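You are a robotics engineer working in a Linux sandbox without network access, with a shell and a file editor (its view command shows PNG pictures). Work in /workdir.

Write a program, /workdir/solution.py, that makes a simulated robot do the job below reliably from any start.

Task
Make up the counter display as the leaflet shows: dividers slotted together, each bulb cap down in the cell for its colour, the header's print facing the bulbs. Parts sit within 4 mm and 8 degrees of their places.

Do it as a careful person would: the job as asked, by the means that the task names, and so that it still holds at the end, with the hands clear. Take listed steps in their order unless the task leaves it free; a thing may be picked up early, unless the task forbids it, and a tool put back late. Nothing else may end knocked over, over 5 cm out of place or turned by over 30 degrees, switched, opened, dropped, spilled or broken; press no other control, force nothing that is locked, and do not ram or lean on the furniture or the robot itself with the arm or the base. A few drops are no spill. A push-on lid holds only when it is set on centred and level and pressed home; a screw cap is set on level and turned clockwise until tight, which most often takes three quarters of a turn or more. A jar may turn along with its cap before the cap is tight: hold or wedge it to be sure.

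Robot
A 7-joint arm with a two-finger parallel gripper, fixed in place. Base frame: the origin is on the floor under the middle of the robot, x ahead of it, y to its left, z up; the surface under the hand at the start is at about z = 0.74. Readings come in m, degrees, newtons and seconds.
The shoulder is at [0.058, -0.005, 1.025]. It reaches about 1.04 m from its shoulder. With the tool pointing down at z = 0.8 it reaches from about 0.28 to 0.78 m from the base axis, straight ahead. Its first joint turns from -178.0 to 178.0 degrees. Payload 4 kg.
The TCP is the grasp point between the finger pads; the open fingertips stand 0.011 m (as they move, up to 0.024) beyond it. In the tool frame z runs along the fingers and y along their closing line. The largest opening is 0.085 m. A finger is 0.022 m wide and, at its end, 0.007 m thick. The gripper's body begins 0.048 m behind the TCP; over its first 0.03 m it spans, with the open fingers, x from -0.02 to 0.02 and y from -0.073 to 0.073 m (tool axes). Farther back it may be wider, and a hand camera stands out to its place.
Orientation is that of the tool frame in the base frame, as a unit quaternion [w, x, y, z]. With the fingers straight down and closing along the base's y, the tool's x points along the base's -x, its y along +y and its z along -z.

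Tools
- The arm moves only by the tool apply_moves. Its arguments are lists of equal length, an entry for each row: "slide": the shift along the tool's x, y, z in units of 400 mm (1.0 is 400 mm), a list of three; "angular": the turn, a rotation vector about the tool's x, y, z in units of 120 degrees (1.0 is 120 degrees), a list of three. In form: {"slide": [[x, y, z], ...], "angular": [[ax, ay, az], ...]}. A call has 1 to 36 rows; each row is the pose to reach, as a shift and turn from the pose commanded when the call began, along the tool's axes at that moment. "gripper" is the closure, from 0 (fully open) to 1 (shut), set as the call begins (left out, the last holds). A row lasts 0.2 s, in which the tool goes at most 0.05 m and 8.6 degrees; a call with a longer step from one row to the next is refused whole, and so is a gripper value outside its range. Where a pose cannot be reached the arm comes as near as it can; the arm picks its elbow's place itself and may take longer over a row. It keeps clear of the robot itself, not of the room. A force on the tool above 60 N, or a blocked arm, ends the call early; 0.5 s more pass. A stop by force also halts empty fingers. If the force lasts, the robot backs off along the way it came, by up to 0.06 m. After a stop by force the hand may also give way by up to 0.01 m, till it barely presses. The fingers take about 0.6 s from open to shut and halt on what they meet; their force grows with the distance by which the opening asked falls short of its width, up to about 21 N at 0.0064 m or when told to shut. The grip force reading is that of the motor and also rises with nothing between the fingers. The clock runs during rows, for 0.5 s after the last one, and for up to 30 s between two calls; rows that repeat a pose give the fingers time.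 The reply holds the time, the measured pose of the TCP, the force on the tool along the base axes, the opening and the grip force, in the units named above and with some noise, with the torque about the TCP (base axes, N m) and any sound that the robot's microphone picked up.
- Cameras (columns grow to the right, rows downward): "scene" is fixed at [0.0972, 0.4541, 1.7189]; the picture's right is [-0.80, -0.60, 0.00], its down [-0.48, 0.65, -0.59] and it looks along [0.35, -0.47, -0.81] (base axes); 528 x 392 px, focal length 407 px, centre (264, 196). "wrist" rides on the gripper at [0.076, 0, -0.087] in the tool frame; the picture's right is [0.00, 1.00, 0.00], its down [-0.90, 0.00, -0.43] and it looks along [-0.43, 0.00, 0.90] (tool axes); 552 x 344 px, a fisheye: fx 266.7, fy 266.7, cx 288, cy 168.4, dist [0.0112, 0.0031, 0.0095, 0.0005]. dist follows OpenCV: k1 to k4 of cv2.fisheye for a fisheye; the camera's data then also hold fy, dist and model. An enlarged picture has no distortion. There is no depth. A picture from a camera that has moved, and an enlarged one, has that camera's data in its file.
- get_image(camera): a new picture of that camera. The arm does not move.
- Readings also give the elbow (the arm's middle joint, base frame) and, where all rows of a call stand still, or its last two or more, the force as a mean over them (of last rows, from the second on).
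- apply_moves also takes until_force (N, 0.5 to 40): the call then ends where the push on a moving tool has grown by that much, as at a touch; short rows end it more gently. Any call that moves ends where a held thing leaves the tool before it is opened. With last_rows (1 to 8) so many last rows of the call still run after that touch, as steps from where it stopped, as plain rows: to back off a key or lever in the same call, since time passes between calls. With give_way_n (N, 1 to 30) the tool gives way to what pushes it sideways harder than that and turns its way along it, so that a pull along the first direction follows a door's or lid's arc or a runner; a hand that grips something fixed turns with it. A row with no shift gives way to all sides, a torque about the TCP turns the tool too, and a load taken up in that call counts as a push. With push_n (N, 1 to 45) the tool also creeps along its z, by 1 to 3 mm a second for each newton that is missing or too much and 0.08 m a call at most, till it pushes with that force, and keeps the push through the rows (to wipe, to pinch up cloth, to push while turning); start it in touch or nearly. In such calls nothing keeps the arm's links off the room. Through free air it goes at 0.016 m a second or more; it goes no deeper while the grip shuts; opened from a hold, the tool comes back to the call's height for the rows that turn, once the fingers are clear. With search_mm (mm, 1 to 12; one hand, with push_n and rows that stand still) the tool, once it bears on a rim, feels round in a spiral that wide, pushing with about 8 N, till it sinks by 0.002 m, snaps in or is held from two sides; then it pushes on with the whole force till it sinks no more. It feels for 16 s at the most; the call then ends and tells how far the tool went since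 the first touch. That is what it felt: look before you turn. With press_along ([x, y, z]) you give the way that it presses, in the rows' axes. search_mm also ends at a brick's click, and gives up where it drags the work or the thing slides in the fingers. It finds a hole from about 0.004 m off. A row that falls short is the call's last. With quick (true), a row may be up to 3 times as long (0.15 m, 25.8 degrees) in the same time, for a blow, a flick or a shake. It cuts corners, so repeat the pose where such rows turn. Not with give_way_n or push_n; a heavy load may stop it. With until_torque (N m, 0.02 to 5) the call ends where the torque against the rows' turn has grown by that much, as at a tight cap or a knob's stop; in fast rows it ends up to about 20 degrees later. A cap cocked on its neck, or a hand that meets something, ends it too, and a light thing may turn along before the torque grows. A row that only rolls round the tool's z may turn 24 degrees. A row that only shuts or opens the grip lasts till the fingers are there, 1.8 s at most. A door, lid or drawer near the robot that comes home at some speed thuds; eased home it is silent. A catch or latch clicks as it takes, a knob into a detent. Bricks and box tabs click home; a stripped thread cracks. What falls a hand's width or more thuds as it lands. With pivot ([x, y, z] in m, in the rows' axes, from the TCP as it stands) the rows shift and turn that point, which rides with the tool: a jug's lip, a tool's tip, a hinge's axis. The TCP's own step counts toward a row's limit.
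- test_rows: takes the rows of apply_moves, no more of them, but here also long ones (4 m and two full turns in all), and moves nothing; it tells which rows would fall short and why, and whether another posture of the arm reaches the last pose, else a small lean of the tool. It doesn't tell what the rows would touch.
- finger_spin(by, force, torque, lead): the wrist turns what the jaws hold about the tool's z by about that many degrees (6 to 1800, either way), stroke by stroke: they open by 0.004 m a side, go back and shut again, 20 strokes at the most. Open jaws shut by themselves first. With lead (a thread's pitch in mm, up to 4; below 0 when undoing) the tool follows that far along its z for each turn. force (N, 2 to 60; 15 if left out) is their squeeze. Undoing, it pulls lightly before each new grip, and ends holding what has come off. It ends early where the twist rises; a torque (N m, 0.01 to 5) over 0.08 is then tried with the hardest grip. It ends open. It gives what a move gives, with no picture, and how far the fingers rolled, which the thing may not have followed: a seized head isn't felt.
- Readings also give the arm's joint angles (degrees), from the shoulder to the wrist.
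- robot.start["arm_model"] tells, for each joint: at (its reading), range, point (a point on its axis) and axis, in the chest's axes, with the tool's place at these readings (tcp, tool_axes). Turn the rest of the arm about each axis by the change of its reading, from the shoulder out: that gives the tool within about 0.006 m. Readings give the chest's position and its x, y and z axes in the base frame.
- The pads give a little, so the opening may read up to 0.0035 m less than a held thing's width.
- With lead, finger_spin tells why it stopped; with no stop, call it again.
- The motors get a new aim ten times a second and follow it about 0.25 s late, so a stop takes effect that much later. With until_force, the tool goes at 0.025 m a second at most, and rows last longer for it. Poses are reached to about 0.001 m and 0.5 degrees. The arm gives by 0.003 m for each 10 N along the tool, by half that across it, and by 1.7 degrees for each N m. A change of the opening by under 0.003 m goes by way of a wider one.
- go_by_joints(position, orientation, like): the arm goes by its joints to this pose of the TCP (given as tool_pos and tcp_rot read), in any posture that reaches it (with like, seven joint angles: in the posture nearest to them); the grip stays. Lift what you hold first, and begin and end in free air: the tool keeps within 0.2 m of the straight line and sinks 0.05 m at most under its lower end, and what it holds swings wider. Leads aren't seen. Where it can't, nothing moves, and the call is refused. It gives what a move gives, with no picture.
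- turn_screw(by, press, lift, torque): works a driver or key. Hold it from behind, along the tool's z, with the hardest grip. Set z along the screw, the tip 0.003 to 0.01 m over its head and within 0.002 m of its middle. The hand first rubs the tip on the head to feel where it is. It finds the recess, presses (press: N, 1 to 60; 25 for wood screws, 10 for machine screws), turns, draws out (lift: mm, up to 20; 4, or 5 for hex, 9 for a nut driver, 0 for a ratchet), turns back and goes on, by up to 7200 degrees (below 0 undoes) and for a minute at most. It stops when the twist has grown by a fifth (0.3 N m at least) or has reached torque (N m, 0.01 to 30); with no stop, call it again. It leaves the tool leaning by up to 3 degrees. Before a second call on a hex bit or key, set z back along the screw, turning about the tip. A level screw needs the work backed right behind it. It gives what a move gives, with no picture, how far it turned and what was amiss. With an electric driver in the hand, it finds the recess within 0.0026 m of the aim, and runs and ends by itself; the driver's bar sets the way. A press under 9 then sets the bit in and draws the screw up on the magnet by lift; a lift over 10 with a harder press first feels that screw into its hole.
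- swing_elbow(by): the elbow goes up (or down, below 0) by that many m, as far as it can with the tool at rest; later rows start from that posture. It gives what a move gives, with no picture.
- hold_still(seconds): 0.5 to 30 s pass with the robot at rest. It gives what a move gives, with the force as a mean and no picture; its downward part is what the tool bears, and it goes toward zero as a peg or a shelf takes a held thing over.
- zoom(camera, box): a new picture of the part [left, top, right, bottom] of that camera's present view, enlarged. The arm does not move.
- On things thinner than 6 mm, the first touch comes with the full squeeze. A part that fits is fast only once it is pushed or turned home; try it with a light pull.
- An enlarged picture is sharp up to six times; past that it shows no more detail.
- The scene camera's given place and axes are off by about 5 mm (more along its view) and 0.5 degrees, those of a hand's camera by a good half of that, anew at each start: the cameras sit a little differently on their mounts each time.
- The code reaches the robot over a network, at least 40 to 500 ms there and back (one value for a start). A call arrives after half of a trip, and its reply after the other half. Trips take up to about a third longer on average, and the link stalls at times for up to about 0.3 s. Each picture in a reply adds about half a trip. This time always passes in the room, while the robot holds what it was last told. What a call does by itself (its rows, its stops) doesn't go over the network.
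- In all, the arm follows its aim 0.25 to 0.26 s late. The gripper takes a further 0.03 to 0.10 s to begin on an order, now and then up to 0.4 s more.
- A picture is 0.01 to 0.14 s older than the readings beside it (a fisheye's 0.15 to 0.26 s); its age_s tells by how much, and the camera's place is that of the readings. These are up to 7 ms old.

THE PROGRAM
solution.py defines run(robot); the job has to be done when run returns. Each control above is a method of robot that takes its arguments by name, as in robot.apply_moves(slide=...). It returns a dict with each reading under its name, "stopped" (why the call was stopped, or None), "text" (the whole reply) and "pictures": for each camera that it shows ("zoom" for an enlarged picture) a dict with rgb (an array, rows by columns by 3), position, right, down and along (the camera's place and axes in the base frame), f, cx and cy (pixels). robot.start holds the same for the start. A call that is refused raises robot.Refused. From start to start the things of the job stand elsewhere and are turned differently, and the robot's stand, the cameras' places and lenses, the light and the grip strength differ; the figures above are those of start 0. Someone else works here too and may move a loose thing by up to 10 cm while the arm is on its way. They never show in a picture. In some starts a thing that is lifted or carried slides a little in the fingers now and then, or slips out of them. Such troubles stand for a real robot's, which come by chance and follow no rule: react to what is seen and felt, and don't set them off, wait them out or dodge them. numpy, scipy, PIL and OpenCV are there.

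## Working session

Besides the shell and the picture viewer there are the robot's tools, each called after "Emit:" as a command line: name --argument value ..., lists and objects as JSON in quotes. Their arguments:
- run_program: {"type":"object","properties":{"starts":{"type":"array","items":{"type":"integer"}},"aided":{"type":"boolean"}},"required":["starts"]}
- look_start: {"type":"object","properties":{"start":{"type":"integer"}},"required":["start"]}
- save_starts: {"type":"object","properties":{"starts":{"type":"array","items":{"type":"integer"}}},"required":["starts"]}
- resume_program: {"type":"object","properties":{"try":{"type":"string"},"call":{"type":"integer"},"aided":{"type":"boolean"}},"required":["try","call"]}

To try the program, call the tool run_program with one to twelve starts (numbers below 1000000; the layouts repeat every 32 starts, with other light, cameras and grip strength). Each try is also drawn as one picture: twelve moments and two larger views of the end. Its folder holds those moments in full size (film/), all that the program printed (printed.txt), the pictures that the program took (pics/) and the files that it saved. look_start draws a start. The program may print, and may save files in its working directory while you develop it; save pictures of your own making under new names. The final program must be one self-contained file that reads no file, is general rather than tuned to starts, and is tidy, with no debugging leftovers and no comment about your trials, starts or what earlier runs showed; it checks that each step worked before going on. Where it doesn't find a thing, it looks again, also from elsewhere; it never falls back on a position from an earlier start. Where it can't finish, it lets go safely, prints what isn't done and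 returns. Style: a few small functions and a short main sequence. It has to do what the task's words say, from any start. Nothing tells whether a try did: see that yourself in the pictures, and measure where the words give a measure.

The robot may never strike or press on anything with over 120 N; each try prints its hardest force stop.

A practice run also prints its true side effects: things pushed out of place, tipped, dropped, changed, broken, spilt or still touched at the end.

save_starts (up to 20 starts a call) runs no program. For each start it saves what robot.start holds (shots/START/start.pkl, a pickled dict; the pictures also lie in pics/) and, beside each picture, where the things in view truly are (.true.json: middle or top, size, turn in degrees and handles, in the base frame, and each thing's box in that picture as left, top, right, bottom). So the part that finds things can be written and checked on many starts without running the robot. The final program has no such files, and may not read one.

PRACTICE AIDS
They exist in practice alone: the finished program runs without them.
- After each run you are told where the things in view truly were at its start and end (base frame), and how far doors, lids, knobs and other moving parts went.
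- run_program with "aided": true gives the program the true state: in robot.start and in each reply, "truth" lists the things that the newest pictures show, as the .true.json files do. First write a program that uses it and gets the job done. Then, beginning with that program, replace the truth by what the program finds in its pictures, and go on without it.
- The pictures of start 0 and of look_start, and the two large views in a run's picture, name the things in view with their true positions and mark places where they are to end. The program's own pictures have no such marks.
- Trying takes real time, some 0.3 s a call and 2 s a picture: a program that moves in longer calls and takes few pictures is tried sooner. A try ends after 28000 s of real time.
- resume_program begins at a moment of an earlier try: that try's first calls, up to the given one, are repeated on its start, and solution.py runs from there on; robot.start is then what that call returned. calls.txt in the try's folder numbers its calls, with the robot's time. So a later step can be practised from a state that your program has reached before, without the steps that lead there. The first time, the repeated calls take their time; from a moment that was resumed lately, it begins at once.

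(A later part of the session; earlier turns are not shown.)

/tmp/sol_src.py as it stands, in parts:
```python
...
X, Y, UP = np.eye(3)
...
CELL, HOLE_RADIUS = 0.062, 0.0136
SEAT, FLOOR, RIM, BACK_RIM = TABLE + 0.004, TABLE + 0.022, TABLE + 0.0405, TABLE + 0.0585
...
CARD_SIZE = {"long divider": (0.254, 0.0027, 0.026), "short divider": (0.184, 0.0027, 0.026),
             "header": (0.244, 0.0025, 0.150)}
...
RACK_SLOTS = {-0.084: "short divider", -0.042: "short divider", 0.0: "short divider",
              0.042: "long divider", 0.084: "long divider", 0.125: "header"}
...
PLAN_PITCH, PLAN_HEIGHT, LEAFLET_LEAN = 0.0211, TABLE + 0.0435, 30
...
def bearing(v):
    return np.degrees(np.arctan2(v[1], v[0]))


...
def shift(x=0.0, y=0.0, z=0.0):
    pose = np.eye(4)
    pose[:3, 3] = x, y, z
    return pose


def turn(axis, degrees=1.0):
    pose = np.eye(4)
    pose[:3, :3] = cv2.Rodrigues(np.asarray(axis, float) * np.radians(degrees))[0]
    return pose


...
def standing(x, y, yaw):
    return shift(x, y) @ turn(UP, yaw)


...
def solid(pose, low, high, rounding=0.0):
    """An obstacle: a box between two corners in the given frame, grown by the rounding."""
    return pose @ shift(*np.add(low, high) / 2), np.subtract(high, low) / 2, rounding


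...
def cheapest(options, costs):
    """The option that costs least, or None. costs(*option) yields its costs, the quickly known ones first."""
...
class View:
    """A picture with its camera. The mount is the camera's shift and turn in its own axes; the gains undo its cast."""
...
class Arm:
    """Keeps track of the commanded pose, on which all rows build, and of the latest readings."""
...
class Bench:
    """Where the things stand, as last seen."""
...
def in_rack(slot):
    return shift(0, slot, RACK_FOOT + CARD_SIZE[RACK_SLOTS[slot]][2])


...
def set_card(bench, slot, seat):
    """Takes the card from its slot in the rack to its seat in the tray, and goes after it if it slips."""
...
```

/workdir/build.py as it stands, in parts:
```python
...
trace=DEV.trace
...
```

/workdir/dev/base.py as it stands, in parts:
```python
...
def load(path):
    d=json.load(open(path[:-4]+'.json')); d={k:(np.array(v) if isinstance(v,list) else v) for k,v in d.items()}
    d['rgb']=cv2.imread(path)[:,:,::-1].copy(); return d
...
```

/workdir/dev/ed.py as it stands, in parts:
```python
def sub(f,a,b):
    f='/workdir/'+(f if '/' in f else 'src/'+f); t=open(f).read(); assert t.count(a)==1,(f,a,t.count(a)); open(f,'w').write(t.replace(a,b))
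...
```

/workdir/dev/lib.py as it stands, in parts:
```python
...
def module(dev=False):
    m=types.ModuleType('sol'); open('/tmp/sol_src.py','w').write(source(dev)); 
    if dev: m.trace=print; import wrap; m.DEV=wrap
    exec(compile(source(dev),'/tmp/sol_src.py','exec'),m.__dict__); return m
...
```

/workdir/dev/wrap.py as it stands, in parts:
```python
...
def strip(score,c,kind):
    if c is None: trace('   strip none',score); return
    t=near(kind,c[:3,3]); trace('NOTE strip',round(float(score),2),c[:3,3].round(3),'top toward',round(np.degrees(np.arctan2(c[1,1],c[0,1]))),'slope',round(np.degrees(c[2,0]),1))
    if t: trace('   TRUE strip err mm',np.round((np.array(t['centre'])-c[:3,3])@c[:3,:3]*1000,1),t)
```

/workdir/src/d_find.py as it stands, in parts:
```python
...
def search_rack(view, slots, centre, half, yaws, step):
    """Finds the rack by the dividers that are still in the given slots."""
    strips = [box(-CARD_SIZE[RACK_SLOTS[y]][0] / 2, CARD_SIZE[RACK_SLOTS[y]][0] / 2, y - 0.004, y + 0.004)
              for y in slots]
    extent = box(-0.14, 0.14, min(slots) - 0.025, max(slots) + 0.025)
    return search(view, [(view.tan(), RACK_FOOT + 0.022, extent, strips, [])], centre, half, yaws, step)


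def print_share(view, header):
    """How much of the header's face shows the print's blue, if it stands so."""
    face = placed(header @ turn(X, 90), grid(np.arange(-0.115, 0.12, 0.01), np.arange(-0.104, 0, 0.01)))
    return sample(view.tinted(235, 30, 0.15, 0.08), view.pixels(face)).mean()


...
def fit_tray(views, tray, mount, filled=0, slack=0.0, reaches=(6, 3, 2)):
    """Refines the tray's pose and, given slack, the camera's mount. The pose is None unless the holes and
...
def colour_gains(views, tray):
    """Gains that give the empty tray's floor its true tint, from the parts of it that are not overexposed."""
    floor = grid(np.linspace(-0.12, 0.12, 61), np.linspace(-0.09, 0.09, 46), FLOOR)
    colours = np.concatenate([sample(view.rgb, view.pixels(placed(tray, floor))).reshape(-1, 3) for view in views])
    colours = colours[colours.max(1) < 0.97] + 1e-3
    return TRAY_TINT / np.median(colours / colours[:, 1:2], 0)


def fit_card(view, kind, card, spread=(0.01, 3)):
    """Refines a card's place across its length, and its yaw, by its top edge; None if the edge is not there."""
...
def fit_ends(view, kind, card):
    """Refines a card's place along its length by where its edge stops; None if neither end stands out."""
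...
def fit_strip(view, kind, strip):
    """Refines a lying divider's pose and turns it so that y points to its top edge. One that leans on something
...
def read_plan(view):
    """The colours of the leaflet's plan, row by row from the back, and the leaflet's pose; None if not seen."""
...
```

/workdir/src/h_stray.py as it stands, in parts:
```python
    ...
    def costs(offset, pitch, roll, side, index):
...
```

View /workdir/v/a.png

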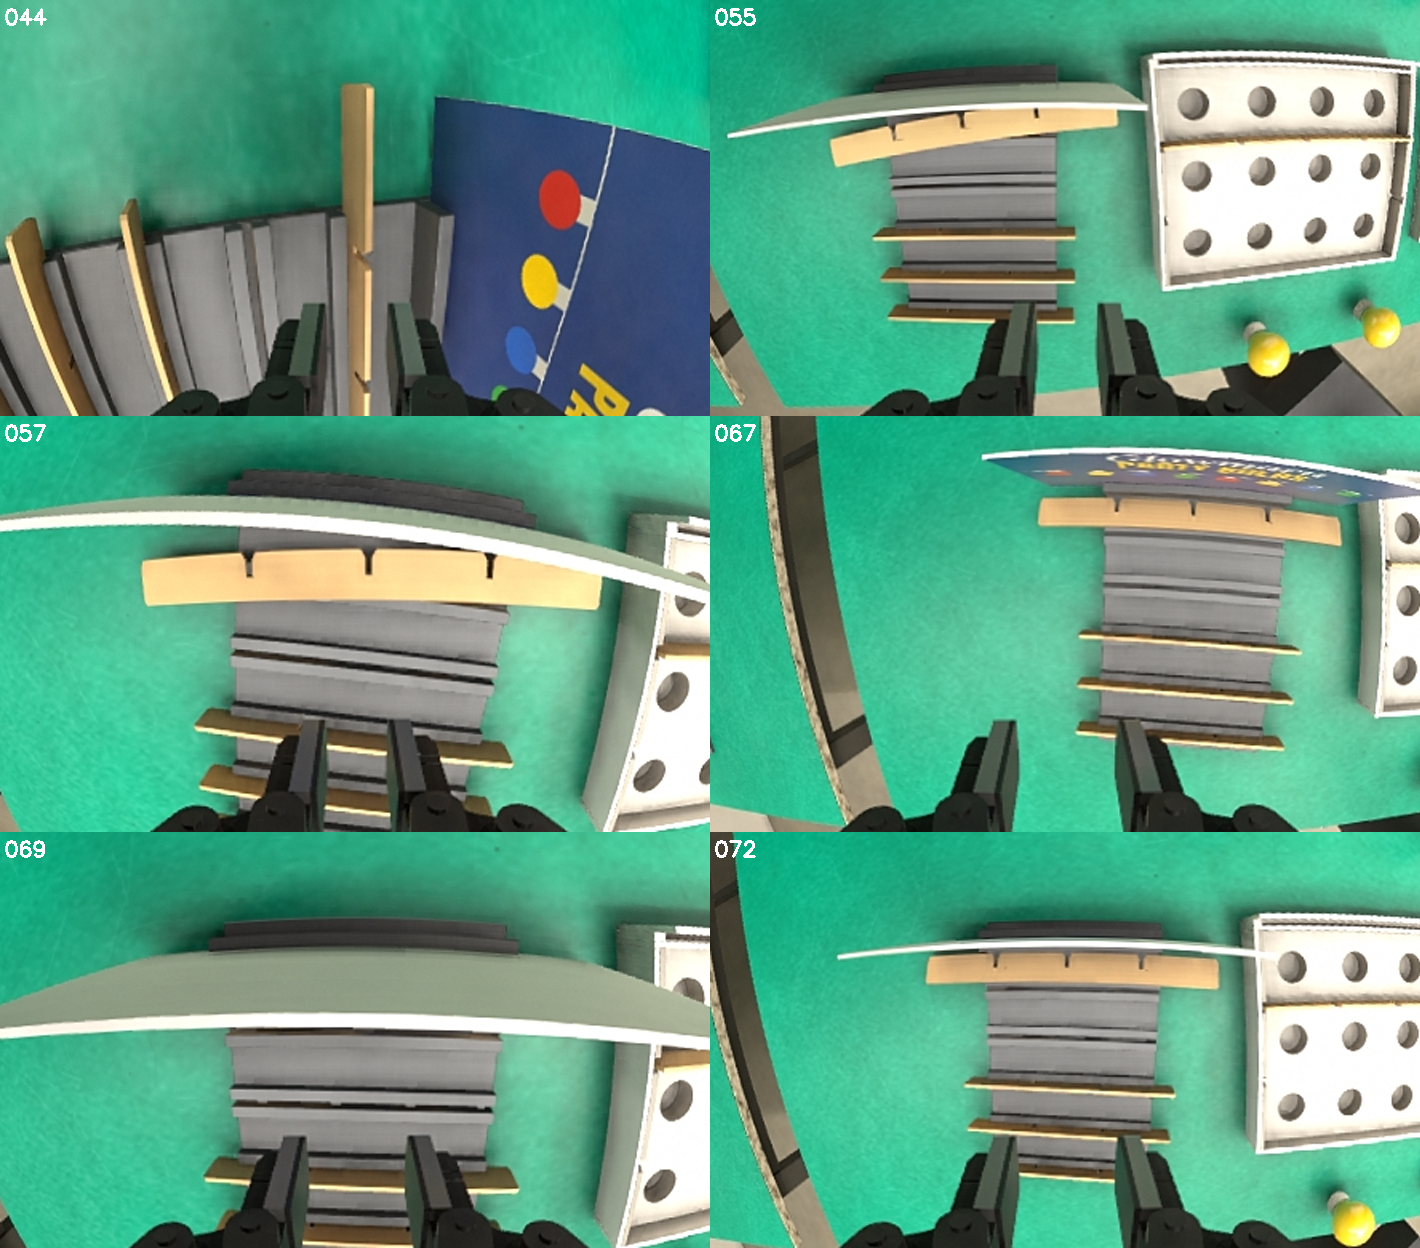

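```bash
cd /workdir && cat dev/x_resume.py dev/resume.py; cat dev/x_drop.py; cat src/h_stray.py | sed -n 1,125p; cat lg.sh
```

```text
def run(robot):
    bench = Bench(Arm(robot)); arm = bench.arm
    arm.mount = np.array([0.0009,0.0001,0.0012,-0.1066,0.0103,-0.0614]); bench.tray = standing(0.5428,0.1257, -84.8139532252323); bench.rack = standing(0.4658,0.4457, -108.00000000000001)
    top = FLOOR + CARD_SIZE["long divider"][2]
    jobs = [(slot, shift(0, y, top)) for slot, y in ((0.042, CELL / 2), (0.084, -CELL / 2))]
    jobs += [(slot, shift(x, 0, top) @ turn(UP, 90)) for slot, x in ((0.0, -CELL), (-0.042, 0), (-0.084, CELL))]
    for slot, seat in jobs[:5]:
        bench.slots.remove(slot); bench.seated.append(card_solid(RACK_SLOTS[slot], seat, 0.0))
    bench.filled = 9
    for cell in CELLS[:9]:
        bench.seated.append(solid(shift(*cell + (SEAT + STEM) * UP), (0, 0, -STEM), (0, 0, 0), GLOBE))
    read_leaflet(bench); find_tray(bench)
    steps = [functools.partial(set_card, bench, *j) for j in jobs[5:]] + [functools.partial(set_bulb, bench, c) for c in bench.plan[9:]]
    steps.append(functools.partial(set_card, bench, max(RACK_SLOTS), shift(0, HEADER_SLOT, SEAT + CARD_SIZE["header"][2])))
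    try:
        for step in steps[:99]: step()
    except Unfinished as e:
        print('UNFINISHED', e)
"""resume.py run start cards_done bulbs_done [steps] -> dev/x_resume.py"""
import sys,re
run,s,cards,bulbs=map(int,sys.argv[1:5]); steps=int(sys.argv[5]) if len(sys.argv)>5 else 99
L=open(f'/workdir/runs/{run:03d}_start{s}/log.txt').read()
t=re.search(r'TRAY \[(.*?)\] (\S+) \[(.*?)\]',L); r=re.findall(r'RACK \S+ \S+ \[(.*?)\] (\S+)',L)[-1]; c=lambda x:','.join(x.split())
open('/workdir/dev/x_resume.py','w').write(f'''

def run(robot):
    bench = Bench(Arm(robot)); arm = bench.arm
    arm.mount = np.array([{c(t[3])}]); bench.tray = standing({c(t[1])}, {t[2]}); bench.rack = standing({c(r[0])}, {r[1]})
    top = FLOOR + CARD_SIZE["long divider"][2]
    jobs = [(slot, shift(0, y, top)) for slot, y in ((0.042, CELL / 2), (0.084, -CELL / 2))]
    jobs += [(slot, shift(x, 0, top) @ turn(UP, 90)) for slot, x in ((0.0, -CELL), (-0.042, 0), (-0.084, CELL))]
    for slot, seat in jobs[:{cards}]:
        bench.slots.remove(slot); bench.seated.append(card_solid(RACK_SLOTS[slot], seat, 0.0))
    bench.filled = {bulbs}
    for cell in CELLS[:{bulbs}]:
        bench.seated.append(solid(shift(*cell + (SEAT + STEM) * UP), (0, 0, -STEM), (0, 0, 0), GLOBE))
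    read_leaflet(bench); find_tray(bench)
    steps = [functools.partial(set_card, bench, *j) for j in jobs[{cards}:]] + [functools.partial(set_bulb, bench, c) for c in bench.plan[{bulbs}:]]
    steps.append(functools.partial(set_card, bench, max(RACK_SLOTS), shift(0, HEADER_SLOT, SEAT + CARD_SIZE["header"][2])))
    try:
        for step in steps[:{steps}]: step()
    except Unfinished as e:
        print('UNFINISHED', e)
''')


_lift_card = lift_card
DROPS = []
def lift_card(arm, kind, pose, held):
    ok = _lift_card(arm, kind, pose, held)
    if ok and DROPS and DROPS[0][0] == BENCH.count:
        _, mode, dy = DROPS.pop(0)
        trace('NOTE test drop', mode, dy)
        card = arm.pose @ held
        if mode == 'rack':
            side = BENCH.rack[:3, 1]
            arm.line(shift(*dy * side) @ arm.pose)
            c = shift(*card[:3, 3] + dy * side); arm.line(shift(z=-0.016) @ c @ turn(BENCH.rack[:3, 0], -3000 * dy) @ inv(c) @ arm.pose)
        elif mode == 'way':
            to = between(card, BENCH.tray @ shift(z=0.9), dy)
            arm.travel(shift(*(to - card)[:2, 3], 0.07) @ arm.pose)
        arm.load = arm.load[:0]
        arm.grip(0.02)
        arm.robot.hold_still(seconds=1.0)
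        raise Slipped
    return ok


def run(robot):
    global BENCH
    BENCH = bench = Bench(Arm(robot))
    survey(bench); read_leaflet(bench); find_rack(bench)
    rng = np.random.default_rng(int(abs(bench.tray[0, 3]) * 1e3) // 3 + SEED)
    DROPS[:] = [(0, 'rack', 0.005), (1, 'rack', float(rng.choice([-0.005, 0.005]))), (2, 'rack', -0.005)]
    top = FLOOR + CARD_SIZE["long divider"][2]
    jobs = [(slot, shift(0, y, top)) for slot, y in ((0.042, CELL / 2), (0.084, -CELL / 2))]
    jobs += [(slot, shift(x, 0, top) @ turn(UP, 90)) for slot, x in ((0.0, -CELL), (-0.042, 0), (-0.084, CELL))]
    try:
        for bench.count, (slot, seat) in enumerate(jobs[:max(WHICH) + 1]):
            set_card(bench, slot, seat)
    except Unfinished as e:
        print('UNFINISHED', e)
    look_at(bench.arm,placed(bench.tray,RIM*UP),0.45); t=DEV.truth('tray')[0]; T=inv(standing(*t['centre'][:2],t['yaw'])@shift(0,-0.0039))
    for h in DEV.truth('divider'): print(h['name'],(placed(T,h['centre'])*1000).round(1),h['tilt'],h['yaw']-t['yaw'])
SEED, WHICH = 0, (0, 1, 2)


# ---------------------------------------------------------------- a divider that has fallen over

EDGE_GAP = 0.031


def measure_strip(arm, kind, guess):
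    """The pose of a lying divider from a close look, or None."""
    view = look_along(arm, guess, 0.23)
    score, strip = search_strip(view, kind, guess[:2, 3], 0.04, bearing(guess[:, 0]) + np.arange(-15, 16))
    return fit_strip(view, kind, strip) if score > 0.45 else None


def find_stray(bench, slot):
    """Looks under the hand, at the rack and at the tray for a divider that lies on its face."""
    arm, kind, looked = bench.arm, RACK_SLOTS[slot], []
    card = bench.card(slot)
    below = shift(*(arm.pose - card)[:2, 3]) @ card
    for place in (below, card, between(card, bench.tray @ shift(z=RIM), 0.5), bench.tray @ shift(z=RIM)):
        if all(norm((place - other)[:2, 3]) > 0.1 for other in looked):
            looked.append(place)
            score, guess = search_strip(look_along(arm, place, 0.34), kind, place[:2, 3], 0.14, np.arange(0, 180, 2))
            trace('   stray', score, guess[:3, 3] if score else '') #DEV
            strip = measure_strip(arm, kind, guess) if score > 0.42 else None
            if strip is not None:
                return strip
    return None


def on_edge(strip):
    """The pose that a lying divider would have if it were stood up on its bottom edge."""
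    height = CARD_SIZE["long divider"][2]
    return strip @ shift(0, -height / 2, height)


def rests(kind):
    """Places in the tray's frame where a divider can lie with room under it: from the front wall to the
    back wall, or across the long dividers."""
    slope = np.degrees(np.arctan2(BACK_RIM - RIM, TRAY_BACK - TRAY_FRONT)) if kind == "long divider" else 0
    offsets = (0.004,) if slope else (-0.008, -0.02)
    return [shift(x, y, (RIM + BACK_RIM) / 2) @ turn(X, slope) @ turn(UP, yaw)
            for x in (0.04, 0.09) for y in offsets for yaw in (90, 270)]


def plan_edge_grip(bench, slot, strip, seat):
    """Chooses how to hold a lying divider between its edges: (tool in its frame, the hand's lean across it, where
    to lay it), or None. Only the fingertips may brush against the next card in the rack."""
    kind, hand, solids = RACK_SLOTS[slot], hand_outline(EDGE_GAP), bench.obstacles(slot)
    (length, _, height), body = CARD_SIZE[kind], hand[hand[:, 2] < tips(EDGE_GAP) - 0.02]
    rack = solid(bench.rack, (-0.075, -0.1, 0), (0.075, 0.14, RACK_TOP), 0.003)
    bare = [rack] + bench.obstacles(slot, margin=0.0)[1:]
    places = [rest for rest in rests(kind) if plan_card_grip(bench, slot, on_edge(bench.tray @ rest), seat, "lying")]
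    trace('   places', len(places)) #DEV

    def grip(offset, pitch, roll, side):
        room = placed(strip, offset * X)[2] - TABLE - np.sin(np.radians(np.abs([pitch, roll]))) @ (0.011, 0.024)
        return shift(offset, 0, -min(0.013, room)) @ turn(Y, pitch) @ turn(UP, side) @ DOWN @ shift(z=-tips(height))

    def reaching(pose):
        return max(strain(pose), strain(pose @ shift(z=-0.04)), strain(shift(z=0.04) @ pose))

    @functools.cache
    def picking(offset, pitch, roll, side):
        pick = strip @ turn(X, roll) @ grip(offset, pitch, roll, side)
        cost = reaching(pick) + crowding(placed(pick, hand), bare)
        return cost if cost == np.inf else cost + crowding(
            np.r_[placed(pick, body), placed(pick @ shift(z=-0.03), body)], solids[1:])

    def costs(offset, pitch, roll, side, index):
        on_table = placed(strip, offset * X)[2] < TABLE + 0.008
        yield 100 * abs(offset)
        yield 5 * (abs(pitch) + abs(roll)) if on_table else 0.5 * abs(pitch) + (roll - 12) ** 2 / 15
        yield picking(offset, pitch, roll, side)
        down = bench.tray @ places[index] @ grip(offset, pitch, roll, side)
        yield reaching(down)
        yield crowding(placed(down, hand), solids)

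    offsets = np.linspace(-1, 1, 17) * (length / 2 - 0.003)
    options = itertools.product(offsets, range(-40, 41, 8), range(-12, 29, 4), (0, 180), range(len(places)))
    best = cheapest(options, costs)
    return best and (grip(*best[:4]), turn(X, best[2]), places[best[4]])


def lay_on_tray(bench, slot, strip, seat):
    """Lifts a lying divider by its edges and lays it across the tray. Returns its pose there, or None.
    One that has flipped round between the pads is let go at a slant, so that it falls flat."""
    arm, (length, _, height) = bench.arm, CARD_SIZE[RACK_SLOTS[slot]]
    plan = plan_edge_grip(bench, slot, strip, seat)
    if plan is None:
        raise Unfinished(f"a fallen {RACK_SLOTS[slot]} is out of reach")
    (grip, lean, rest), outline = plan, strokes(box(-length / 2, length / 2, -height / 2, height / 2), 8)[:, 0]
    pick = strip @ lean @ grip
    arm.travel(pick @ shift(z=-0.04), EDGE_GAP)
    arm.trim(pick @ shift(z=-0.04), np.zeros(3))
    arm.feel(shift(*(arm.pose - arm.measured)[:2, 3]) @ pick, 3.0, 0.003)
    trace('NOTE edge grip off', (arm.measured - pick)[:3, 3]) #DEV
    if not 0.0012 < arm.grip(0) < 1.15 * height:
        let_go(arm, EDGE_GAP)
        return None
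    held = inv(shift(z=min(0.003, (arm.measured - pick)[2, 3])) @ grip)
    arm.load = placed(held, outline)
    arm.line(shift(z=0.035) @ arm.pose, 0.008)
    aim(bench, rest, held, outline, lambda view, strip: None)
    arm.feel(shift(z=-0.004) @ bench.tray @ rest @ inv(held), 3.0)
    if arm.opening < height / 2:
        trace('NOTE flipped') #DEV
        arm.line(shift(z=0.004) @ arm.pose @ held @ turn(X, 30) @ inv(held))
    let_go(arm, EDGE_GAP + 0.004)
    return bench.tray @ rest


def stand_up(arm, card, lean, grip):
    """Squeezes a divider that lies on the tray, with the hand leaning so that its edges slide round, then turns
    it upright. The upper finger keeps still, as a stop for the bottom edge. False if something is in the way."""
    hinge, astride = shift(z=PINCHES["lying"][1]), card @ lean @ ASTRIDE @ grip
    arm.travel(astride @ shift(z=-0.045), EDGE_GAP)
    if not arm.feel(astride):
        let_go(arm, EDGE_GAP)
        return False
    arm.trim(astride, np.zeros(3))
    for width in (0.018, 0.0135, 0.009, 0.005):
        arm.grip(width)
        hand = shift(0, width / 2, ASTRIDE[2, 3]) @ grip
        arm.line(card @ lean @ hand)
#!/bin/bash
# lg.sh run from to : compact log between call numbers
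f=runs/$1/log.txt
awk -v a=${2:-0} -v b=${3:-9999} '/^  #/{n=substr($1,2)+0} n>=a&&n<=b' $f | sed -e 's/ j=\[[^]]*\]//' -e 's/apply_moves/mv/' -e "s/get_image {'camera': 'wrist'}.*/img/" -e 's/ T=\[[^]]*\]//' -e "s/'//g" -e 's/until_force/uf/' -e 's/the force on the tool changed by as much as was asked/force/' -e 's/; the commanded pose is now the measured one//' -e 's/np.float64//g' | cut -c1-${4:-200}
```

```bash
cd /workdir && cat > dev/resume2.py <<'E'
"""resume2.py dir x y yaw cards_done [steps] -> dev/x_resume.py (starts with a search for a stray)"""
from lib import *
m=module(); d=sys.argv[1]; x,y,yaw=map(float,sys.argv[2:5]); cards=int(sys.argv[5]); steps=int(sys.argv[6]) if len(sys.argv)>6 else 1
P=[load(f) for f in sorted(glob.glob(f'/workdir/runs/{d}/pics/*wrist.png'))]
cal=[m.View(p) for p in P[2:6]]
tray,mount=m.fit_tray(cal,m.standing(x,y,yaw)@m.shift(0,-0.0037),np.zeros(6),slack=1.0,reaches=(9,4,2,2)); gains=m.colour_gains(cal,tray)
V=[m.View(p,mount,gains) for p in P[:16]]
i,(plan,leaflet)=next((i,f) for i,f in ((i,m.read_plan(V[i])) for i in range(6,12)) if f)
v=V[i+2]; rack=m.search_rack(v,list(m.RACK_SLOTS)[:-1],v.origin[:2],0.25,np.arange(0,360,1),0.002)[0][1]
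rack=max(rack,rack@m.turn(m.UP,180),key=lambda r:m.print_share(V[i+1],r@m.in_rack(0.125)))
c=m.fit_card(V[i+3],'long divider',rack@m.in_rack(0.042)); c=m.fit_ends(V[i+3],'long divider',c); rack=c@m.inv(m.in_rack(0.042))
A=lambda a:'np.array(%r)'%np.round(a,5).tolist()
print(rack[:2,3],m.bearing(rack[:,0]))
open('/workdir/dev/x_resume.py','w').write(f'''

_take_card = take_card
def take_card(*a, first=[1]):
    return first.pop() and None if first else _take_card(*a)


def run(robot):
    bench = Bench(Arm(robot)); arm = bench.arm
    arm.mount, arm.gains, bench.tray, bench.rack, bench.plan = {A(mount)}, {A(gains)}, {A(tray)}, {A(rack)}, {plan}
    face = {A(leaflet)} @ shift(z=PLAN_HEIGHT) @ turn(X, -LEAFLET_LEAN)
    arm.keep_off = [solid(face, (-0.342, 0, -0.045), (0.078, 0.15, 0.257), 0.008)]
    top = FLOOR + CARD_SIZE["long divider"][2]
    jobs = [(slot, shift(0, y, top)) for slot, y in ((0.042, CELL / 2), (0.084, -CELL / 2))]
    jobs += [(slot, shift(x, 0, top) @ turn(UP, 90)) for slot, x in ((0.0, -CELL), (-0.042, 0), (-0.084, CELL))]
    for slot, seat in jobs[:{cards}]:
        bench.slots.remove(slot); bench.seated.append((RACK_SLOTS[slot], seat))
    try:
        for job in jobs[{cards}:][:{steps}]: set_card(bench, *job)
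    except Unfinished as e:
        print('UNFINISHED', e)
''')
E
python dev/resume2.py 053_start1030 .271 .482 -47 1 && python - <<'E'
import sys; sys.path.insert(0,'/workdir/dev')
from ed import sub
sub('h_stray.py','''    return fit_strip(view, kind, strip) if score > 0.45 else None
''','''    DEV.strip(score, fit_strip(view, kind, strip) if score > 0.45 else None, kind) #DEV
    return fit_strip(view, kind, strip) if score > 0.45 else None
''')
sub('h_stray.py','''    best = cheapest(options, costs)
''','''    best = cheapest(options, costs)
    trace('NOTE edge plan', best, best and [round(float(c), 1) for c in costs(*best)]) #DEV
''')
E
python build.py dev/x_resume.py
```

```text
[0.048  0.6748] -54.03953528277807
1586 lines
```

Emit:
resume_program --try "053_start1030" --call 40 --aided true

```text
start 1030: the program ran to its end; ended at 246 s after 74 calls; force stops 0; side effects: none; picture: runs/054_start1030/film.png
truly, at the start (base frame, m): display tray middle [0.271, 0.482, 0.769], turned -47.0 degrees; long divider middle [0.081, 0.699, 0.761], turned -54.0 degrees; long divider middle [0.115, 0.724, 0.761], turned -54.0 degrees; short divider middle [-0.021, 0.625, 0.761], turned -54.0 degrees; short divider middle [0.013, 0.65, 0.761], turned -54.0 degrees; short divider middle [0.047, 0.674, 0.761], turned -54.0 degrees; header card middle [0.147, 0.747, 0.823], turned -54.0 degrees; yellow party bulb middle [0.226, 0.271, 0.776], turned -68.0 degrees; blue party bulb middle [0.466, 0.124, 0.776], turned 138.0 degrees; green party bulb middle [0.527, 0.05, 0.776], turned -175.0 degrees; red party bulb middle [0.546, 0.282, 0.78], turned 177.0 degrees; blue party bulb middle [0.481, 0.54, 0.776], turned -33.0 degrees; green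 party bulb middle [0.553, 0.46, 0.776], turned -106.0 degrees; red party bulb middle [0.415, 0.328, 0.78], turned -45.0 degrees; yellow party bulb middle [0.711, 0.39, 0.776], turned -151.0 degrees; green party bulb middle [0.359, 0.176, 0.776], turned -90.0 degrees
truly, at the end (base frame, m): display tray middle [0.271, 0.482, 0.769], turned -47.0 degrees; long divider middle [0.29, 0.502, 0.775], turned -47.0 degrees; long divider middle [0.288, 0.444, 0.789], turned -137.0 degrees; short divider middle [-0.021, 0.626, 0.761], turned -54.0 degrees; short divider middle [0.013, 0.651, 0.761], turned -54.0 degrees; short divider middle [0.047, 0.675, 0.761], turned -54.0 degrees; header card middle [0.147, 0.746, 0.823], turned -54.0 degrees; yellow party bulb middle [0.226, 0.271, 0.776], turned -68.0 degrees; blue party bulb middle [0.466, 0.124, 0.776], turned 138.0 degrees; green party bulb middle [0.527, 0.05, 0.776], turned -175.0 degrees; red party bulb middle [0.546, 0.282, 0.78], turned 177.0 degrees; blue party bulb middle [0.481, 0.54, 0.776], turned -33.0 degrees; green party bulb middle [0.553, 0.46, 0.776], turned -106.0 degrees; red party bulb middle [0.415, 0.328, 0.78], turned -45.0 degrees; yellow party bulb middle [0.711, 0.39, 0.776], turned -151.0 degrees; green party bulb middle [0.359, 0.176, 0.776], turned -90.0 degrees
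UNFINISHED a long divider could not be taken
calls 74 real s 138
```

```bash
cd /workdir && ./lg.sh 054_start1030 0 80 260
```

```text
  #1 mv {rows: 16} t=83.3 p=[0.1405, 0.6411, 1.0211] F=[0.2, -0.1, 0.3] w=0.0188 g=0.0  
  #2 img
   stray 0.1550403 [0.0145 0.6263 0.742 ]
  #3 mv {rows: 8} t=87.7 p=[0.2602, 0.4742, 1.0286] F=[0.7, 0.2, -0.5] w=0.0188 g=0.1  
  #4 img
   stray 0.12200555 [0.1766 0.6208 0.79  ]
  #5 mv {rows: 10} t=92.4 p=[0.105, 0.6892, 0.9583] F=[0.3, -0.2, -0.9] w=0.0188 g=0.1  
  #6 img
   rack [0.44, 0.37, 0.19, 0.17] 0.006000000000000005
GRIP ((-0.052000000000000005), 0, 0, 21, 0) 17.02234734924732
  #7 mv {gripper: 0.776, rows: 16} t=97.2 p=[0.0651, 0.7567, 0.8262] F=[0.1, -0.6, 0.5] w=0.0188 g=0.0  
  #8 img
   card fit [0. 0.] 0 15
  #9 mv {rows: 19} t=101.9 p=[0.0566, 0.7077, 1.017] F=[-0.1, 0.2, 0.0] w=0.0188 g=0.0  
  #10 img
   stray 0.694861 [0.0846 0.7351 0.742 ]
  #11 mv {rows: 6} t=105.7 p=[0.0574, 0.705, 0.8784] F=[-0.6, -0.1, 0.4] w=0.0188 g=0.1  
  #12 img
   strip fit [ 0.0019  0.0009 -0.0038  1.9068  1.1085 -0.0097] [0.9167 0.5833 1.     0.    ] [np.float32(0.034149647), np.float32(0.3142507)]
NOTE strip 0.7 [0.085 0.732 0.738] top toward 35 slope 1.9
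   TRUE strip err mm [14.1  1.6 15.3] {name: long divider, centre: [0.094, 0.722, 0.754], size: [0.254, 0.003, 0.026], yaw: -55.0, tilt: 69, foot_top_z: [0.748, 0.76]}
   strip fit [ 0.0019  0.0009 -0.0038  1.9068  1.1085 -0.0097] [0.9167 0.5833 1.     0.    ] [np.float32(0.034149647), np.float32(0.3142507)]
GRIP ((0.05199999999999996), 180, 0, -45, 0) 31.76784362990754
GRIP ((-0.052000000000000005), 0, 0, -45, 0) 30.934269974797378
GRIP ((0.05199999999999996), 180, 0, -45, 0) 31.750120543045853
GRIP ((-0.052000000000000005), 0, 0, -45, 0) 30.919740053849292
   places 4
GRIP ((0.124), 0, 8, 0, 1) 52.4
NOTE edge plan ((0.124), 0, 8, 0, 1) [12.4, 40.0, 0.0, 0.0, 0.0]
  #13 mv {gripper: 0.635, rows: 21} t=111.7 p=[0.1457, 0.6247, 0.8082] F=[-0.3, 0.5, 0.6] w=0.0307 g=0.0  
  #14 mv {rows: 2} t=112.7 p=[0.1471, 0.6268, 0.8082] F=[-0.3, 0.1, 0.7] w=0.0307 g=0.0  
  #15 mv {uf: 3.0, rows: 14} t=116.2 p=[0.154, 0.6285, 0.768] F=[0.8, 0.1, 0.0] w=0.0307 g=0.0  
NOTE edge grip off [ 0.0014 -0.0004  0.0007]
  #16 mv {gripper: 1.0, rows: 1} t=117.2 p=[0.156, 0.6294, 0.769] F=[2.0, 0.4, 0.6] w=0.0257 g=34.3  
  #17 mv {rows: 8} t=119.4 p=[0.1539, 0.6294, 0.803] F=[0.6, -0.3, 0.5] w=0.0259 g=25.2  
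  #18 mv {rows: 20} t=124.1 p=[0.2057, 0.3664, 0.8559] F=[0.4, 0.3, -0.1] w=0.0259 g=34.5  
  #19 img
   tray fit [ 0.     -0.0003 -0.0245] [21. 11.  0. 14. 58.] [21. 11.  0. 14. 62.]
   held None tray [ 0.     -0.0003]
   TRUE held divider moved in hand mm (tool axes) [-14.2  -0.2  -5.9] left after look None tilt 82
  #20 mv {uf: 3.0, rows: 11} t=127.2 p=[0.2055, 0.3676, 0.8027] F=[0.8, 0.3, 1.2] w=0.0259 g=34.7  
  #21 mv {gripper: 0.588, rows: 1} t=128.2 p=[0.2055, 0.3673, 0.8027] F=[-0.5, 0.6, 0.9] w=0.0357 g=0.1  
  #22 mv {rows: 5} t=129.8 p=[0.203, 0.3661, 0.8513] F=[-0.2, 0.1, -0.2] w=0.0357 g=0.0  
  #23 mv {rows: 19} t=134.3 p=[0.2772, 0.4767, 0.9292] F=[-0.2, -0.1, 0.4] w=0.0357 g=0.0  
  #24 img
   strip none 0.21944071
  #25 mv {rows: 15} t=138.5 p=[0.2698, 0.471, 1.0214] F=[-0.8, 0.7, 0.3] w=0.0357 g=0.2  
  #26 img
   stray 0.114083536 [0.2955 0.507  0.774 ]
  #27 mv {rows: 9} t=143.0 p=[0.1056, 0.6806, 1.0156] F=[1.1, 0.3, 0.2] w=0.0357 g=0.0  
  #28 img
   stray 0.11428236 [0.014  0.6302 0.742 ]
  #29 mv {rows: 6} t=146.9 p=[0.1842, 0.5975, 1.0254] F=[-0.5, -0.2, -0.4] w=0.0357 g=0.1  
  #30 img
   stray 0.1355631 [0.2902 0.4994 0.742 ]
  #31 mv {rows: 7} t=151.1 p=[0.0992, 0.6983, 0.96] F=[0.7, -0.3, -0.8] w=0.0357 g=0.0  
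  #32 img
   rack [0.5, 0.41, 0.25, 0.1] 0.0028284271247461927
GRIP ((-0.052000000000000005), 0, 0, 21, 0) 17.023616788277494
  #33 mv {gripper: 0.776, rows: 17} t=156.3 p=[0.0652, 0.7545, 0.8273] F=[-1.0, 0.4, 0.4] w=0.0195 g=0.0  
  #34 img
   card fit [0. 0.] 0 15
  #35 mv {rows: 19} t=161.0 p=[0.0582, 0.7059, 1.0171] F=[-0.3, -0.3, 0.0] w=0.0195 g=0.0  
  #36 img
   stray 0.13402218 [0.0195 0.623  0.742 ]
  #37 mv {rows: 7} t=165.1 p=[0.1855, 0.5968, 1.025] F=[0.0, 0.2, -0.5] w=0.0195 g=0.0  
  #38 img
   stray 0.15083925 [0.2852 0.4924 0.742 ]
  #39 mv {rows: 7} t=169.2 p=[0.2614, 0.4724, 1.0263] F=[-0.9, -0.5, -0.3] w=0.0195 g=0.1  
  #40 img
   stray 0.16151749 [0.2964 0.5086 0.774 ]
  #41 mv {rows: 10} t=173.9 p=[0.1056, 0.6929, 0.9595] F=[0.2, -0.5, -0.5] w=0.0195 g=0.0  
  #42 img
   rack [0.52, 0.44, 0.16, 0.1] 0.0020000000000000018
GRIP ((-0.052000000000000005), 0, 0, 21, 0) 17.027745791788547
  #43 mv {gripper: 0.776, rows: 16} t=178.8 p=[0.066, 0.7503, 0.8285] F=[-0.8, 0.4, 0.5] w=0.0195 g=0.1  
  #44 img
   card fit [0. 0.] 0 15
  #45 mv {rows: 19} t=183.5 p=[0.0582, 0.7029, 1.0163] F=[0.8, 0.5, 0.2] w=0.0195 g=0.1  
  #46 img
   stray 0.13482557 [0.0218 0.6197 0.742 ]
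  #47 mv {rows: 7} t=187.6 p=[0.1862, 0.597, 1.0238] F=[0.3, 0.4, 0.3] w=0.0195 g=0.0  
  #48 img
   stray 0.14952523 [0.2852 0.4934 0.742 ]
  #49 mv {rows: 7} t=191.7 p=[0.262, 0.4724, 1.029] F=[0.2, 0.1, 0.1] w=0.0195 g=0.1  
  #50 img
   stray 0.11198667 [0.2764 0.5066 0.742 ]
  #51 mv {rows: 10} t=196.6 p=[0.1037, 0.6904, 0.9584] F=[0.9, 0.1, -1.1] w=0.0195 g=0.0  
  #52 img
   rack [0.53, 0.44, 0.17, 0.09] 0.007211102550927985
GRIP ((-0.052000000000000005), 0, 0, 21, 0) 17.019603775447656
  #53 mv {gripper: 0.776, rows: 16} t=201.4 p=[0.0626, 0.7587, 0.8268] F=[0.3, -0.8, 0.8] w=0.0195 g=0.0  
  #54 img
   card fit [0. 0.] 0 15
  #55 mv {rows: 19} t=206.1 p=[0.0542, 0.7098, 1.0162] F=[-0.3, 0.1, 0.1] w=0.0195 g=0.1  
  #56 img
   stray 0.13808616 [0.0201 0.6234 0.742 ]
  #57 mv {rows: 7} t=210.1 p=[0.1835, 0.5995, 1.0237] F=[-0.2, 0.5, -0.5] w=0.0195 g=0.1  
  #58 img
   stray 0.15280186 [0.2892 0.4964 0.758 ]
  #59 mv {rows: 7} t=214.3 p=[0.2617, 0.4731, 1.0285] F=[0.1, 0.2, -1.1] w=0.0195 g=0.0  
  #60 img
   stray 0.09937393 [0.2804 0.5006 0.758 ]
  #61 mv {rows: 10} t=218.9 p=[0.1005, 0.6971, 0.9586] F=[-0.1, 0.0, 0.2] w=0.0195 g=0.0  
  #62 img
   rack [0.52, 0.44, 0.14, 0.11] 0.007211102550927985
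GRIP ((-0.052000000000000005), 0, 0, 21, 0) 17.027745791788547
  #63 mv {gripper: 0.776, rows: 16} t=223.8 p=[0.0652, 0.7507, 0.827] F=[0.1, -0.2, -0.7] w=0.0195 g=0.0  
  #64 img
   card fit [0. 0.] 0 15
  #65 mv {rows: 19} t=228.5 p=[0.0581, 0.7029, 1.0165] F=[0.9, 0.9, -0.1] w=0.0195 g=0.1  
  #66 img
   stray 0.12788329 [0.0195 0.624  0.742 ]
  #67 mv {rows: 7} t=232.5 p=[0.1856, 0.5974, 1.025] F=[-0.1, -0.5, 0.9] w=0.0195 g=0.1  
  #68 img
   stray 0.15204324 [0.2852 0.4934 0.742 ]
  #69 mv {rows: 7} t=236.6 p=[0.2628, 0.4725, 1.0283] F=[-0.2, -0.1, -0.4] w=0.0195 g=0.0  
  #70 img
   stray 0.13396725 [0.2904 0.5106 0.758 ]
  #71 mv {rows: 10} t=241.3 p=[0.1047, 0.6916, 0.9601] F=[0.2, 0.2, -0.1] w=0.0195 g=0.1  
  #72 img
   rack [0.52, 0.44, 0.17, 0.1] 0.004472135954999583
GRIP ((-0.052000000000000005), 0, 0, 21, 0) 17.021685492525034
  #73 mv {gripper: 0.776, rows: 16} t=246.1 p=[0.0638, 0.7583, 0.828] F=[-0.5, 0.1, 0.9] w=0.0195 g=0.1  
  #74 img
   card fit [0. 0.] 0 15
```

```bash
cd /workdir && ls && wc -l src/*.py && md5sum /tmp/final_053.py && python dev/endsheet.py 53 && ls -la v/a.png v/b.png && cat dev/endsheet.py
```

```text
build.py
dev
ends
lg.sh
mont.py
pics
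runs
shots
solution.py
src
start0
v
  144 src/a_head.py
  139 src/b_view.py
  195 src/c_arm.py
  246 src/d_find.py
  185 src/e_job.py
   77 src/f_put.py
  128 src/g_cards.py
  161 src/h_bulbs.py
  144 src/h_stray.py
   97 src/i_seat.py
   37 src/z_main.py
 1553 total
48a31b69f71c976c6e3a77be27407de6  /tmp/final_053.py
-rw-r--r-- 1 agent agent 2111724 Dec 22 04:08 v/a.png
-rw-r--r-- 1 agent agent 2327958 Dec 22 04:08 v/b.png
import sys,glob,cv2,numpy as np
r=int(sys.argv[1]); ims=[]
for d in sorted(glob.glob(f'/workdir/runs/{r:03d}_*')):
    f=sorted(glob.glob(d+'/pics/*wrist*.png'))[-1]; im=cv2.imread(f)[:260,76:476].copy()
    cv2.putText(im,d.split('start')[-1],(4,250),0,0.6,(255,255,255),2); ims.append(im)
while len(ims)%3: ims.append(ims[0]*0)
cv2.imwrite('/workdir/v/a.png',np.vstack([np.hstack(ims[i:i+3]) for i in range(0,len(ims),3)]))
ims=[]
for d in sorted(glob.glob(f'/workdir/runs/{r:03d}_*')):
    im=cv2.imread(sorted(glob.glob(d+'/film/*.png'))[-1]); im=cv2.resize(im,(440,327),interpolation=cv2.INTER_AREA)
    cv2.putText(im,d.split('start')[-1],(4,320),0,0.6,(255,255,255),2); ims.append(im)
while len(ims)%3: ims.append(ims[0]*0)
cv2.imwrite('/workdir/v/b.png',np.vstack([np.hstack(ims[i:i+3]) for i in range(0,len(ims),3)]))
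```

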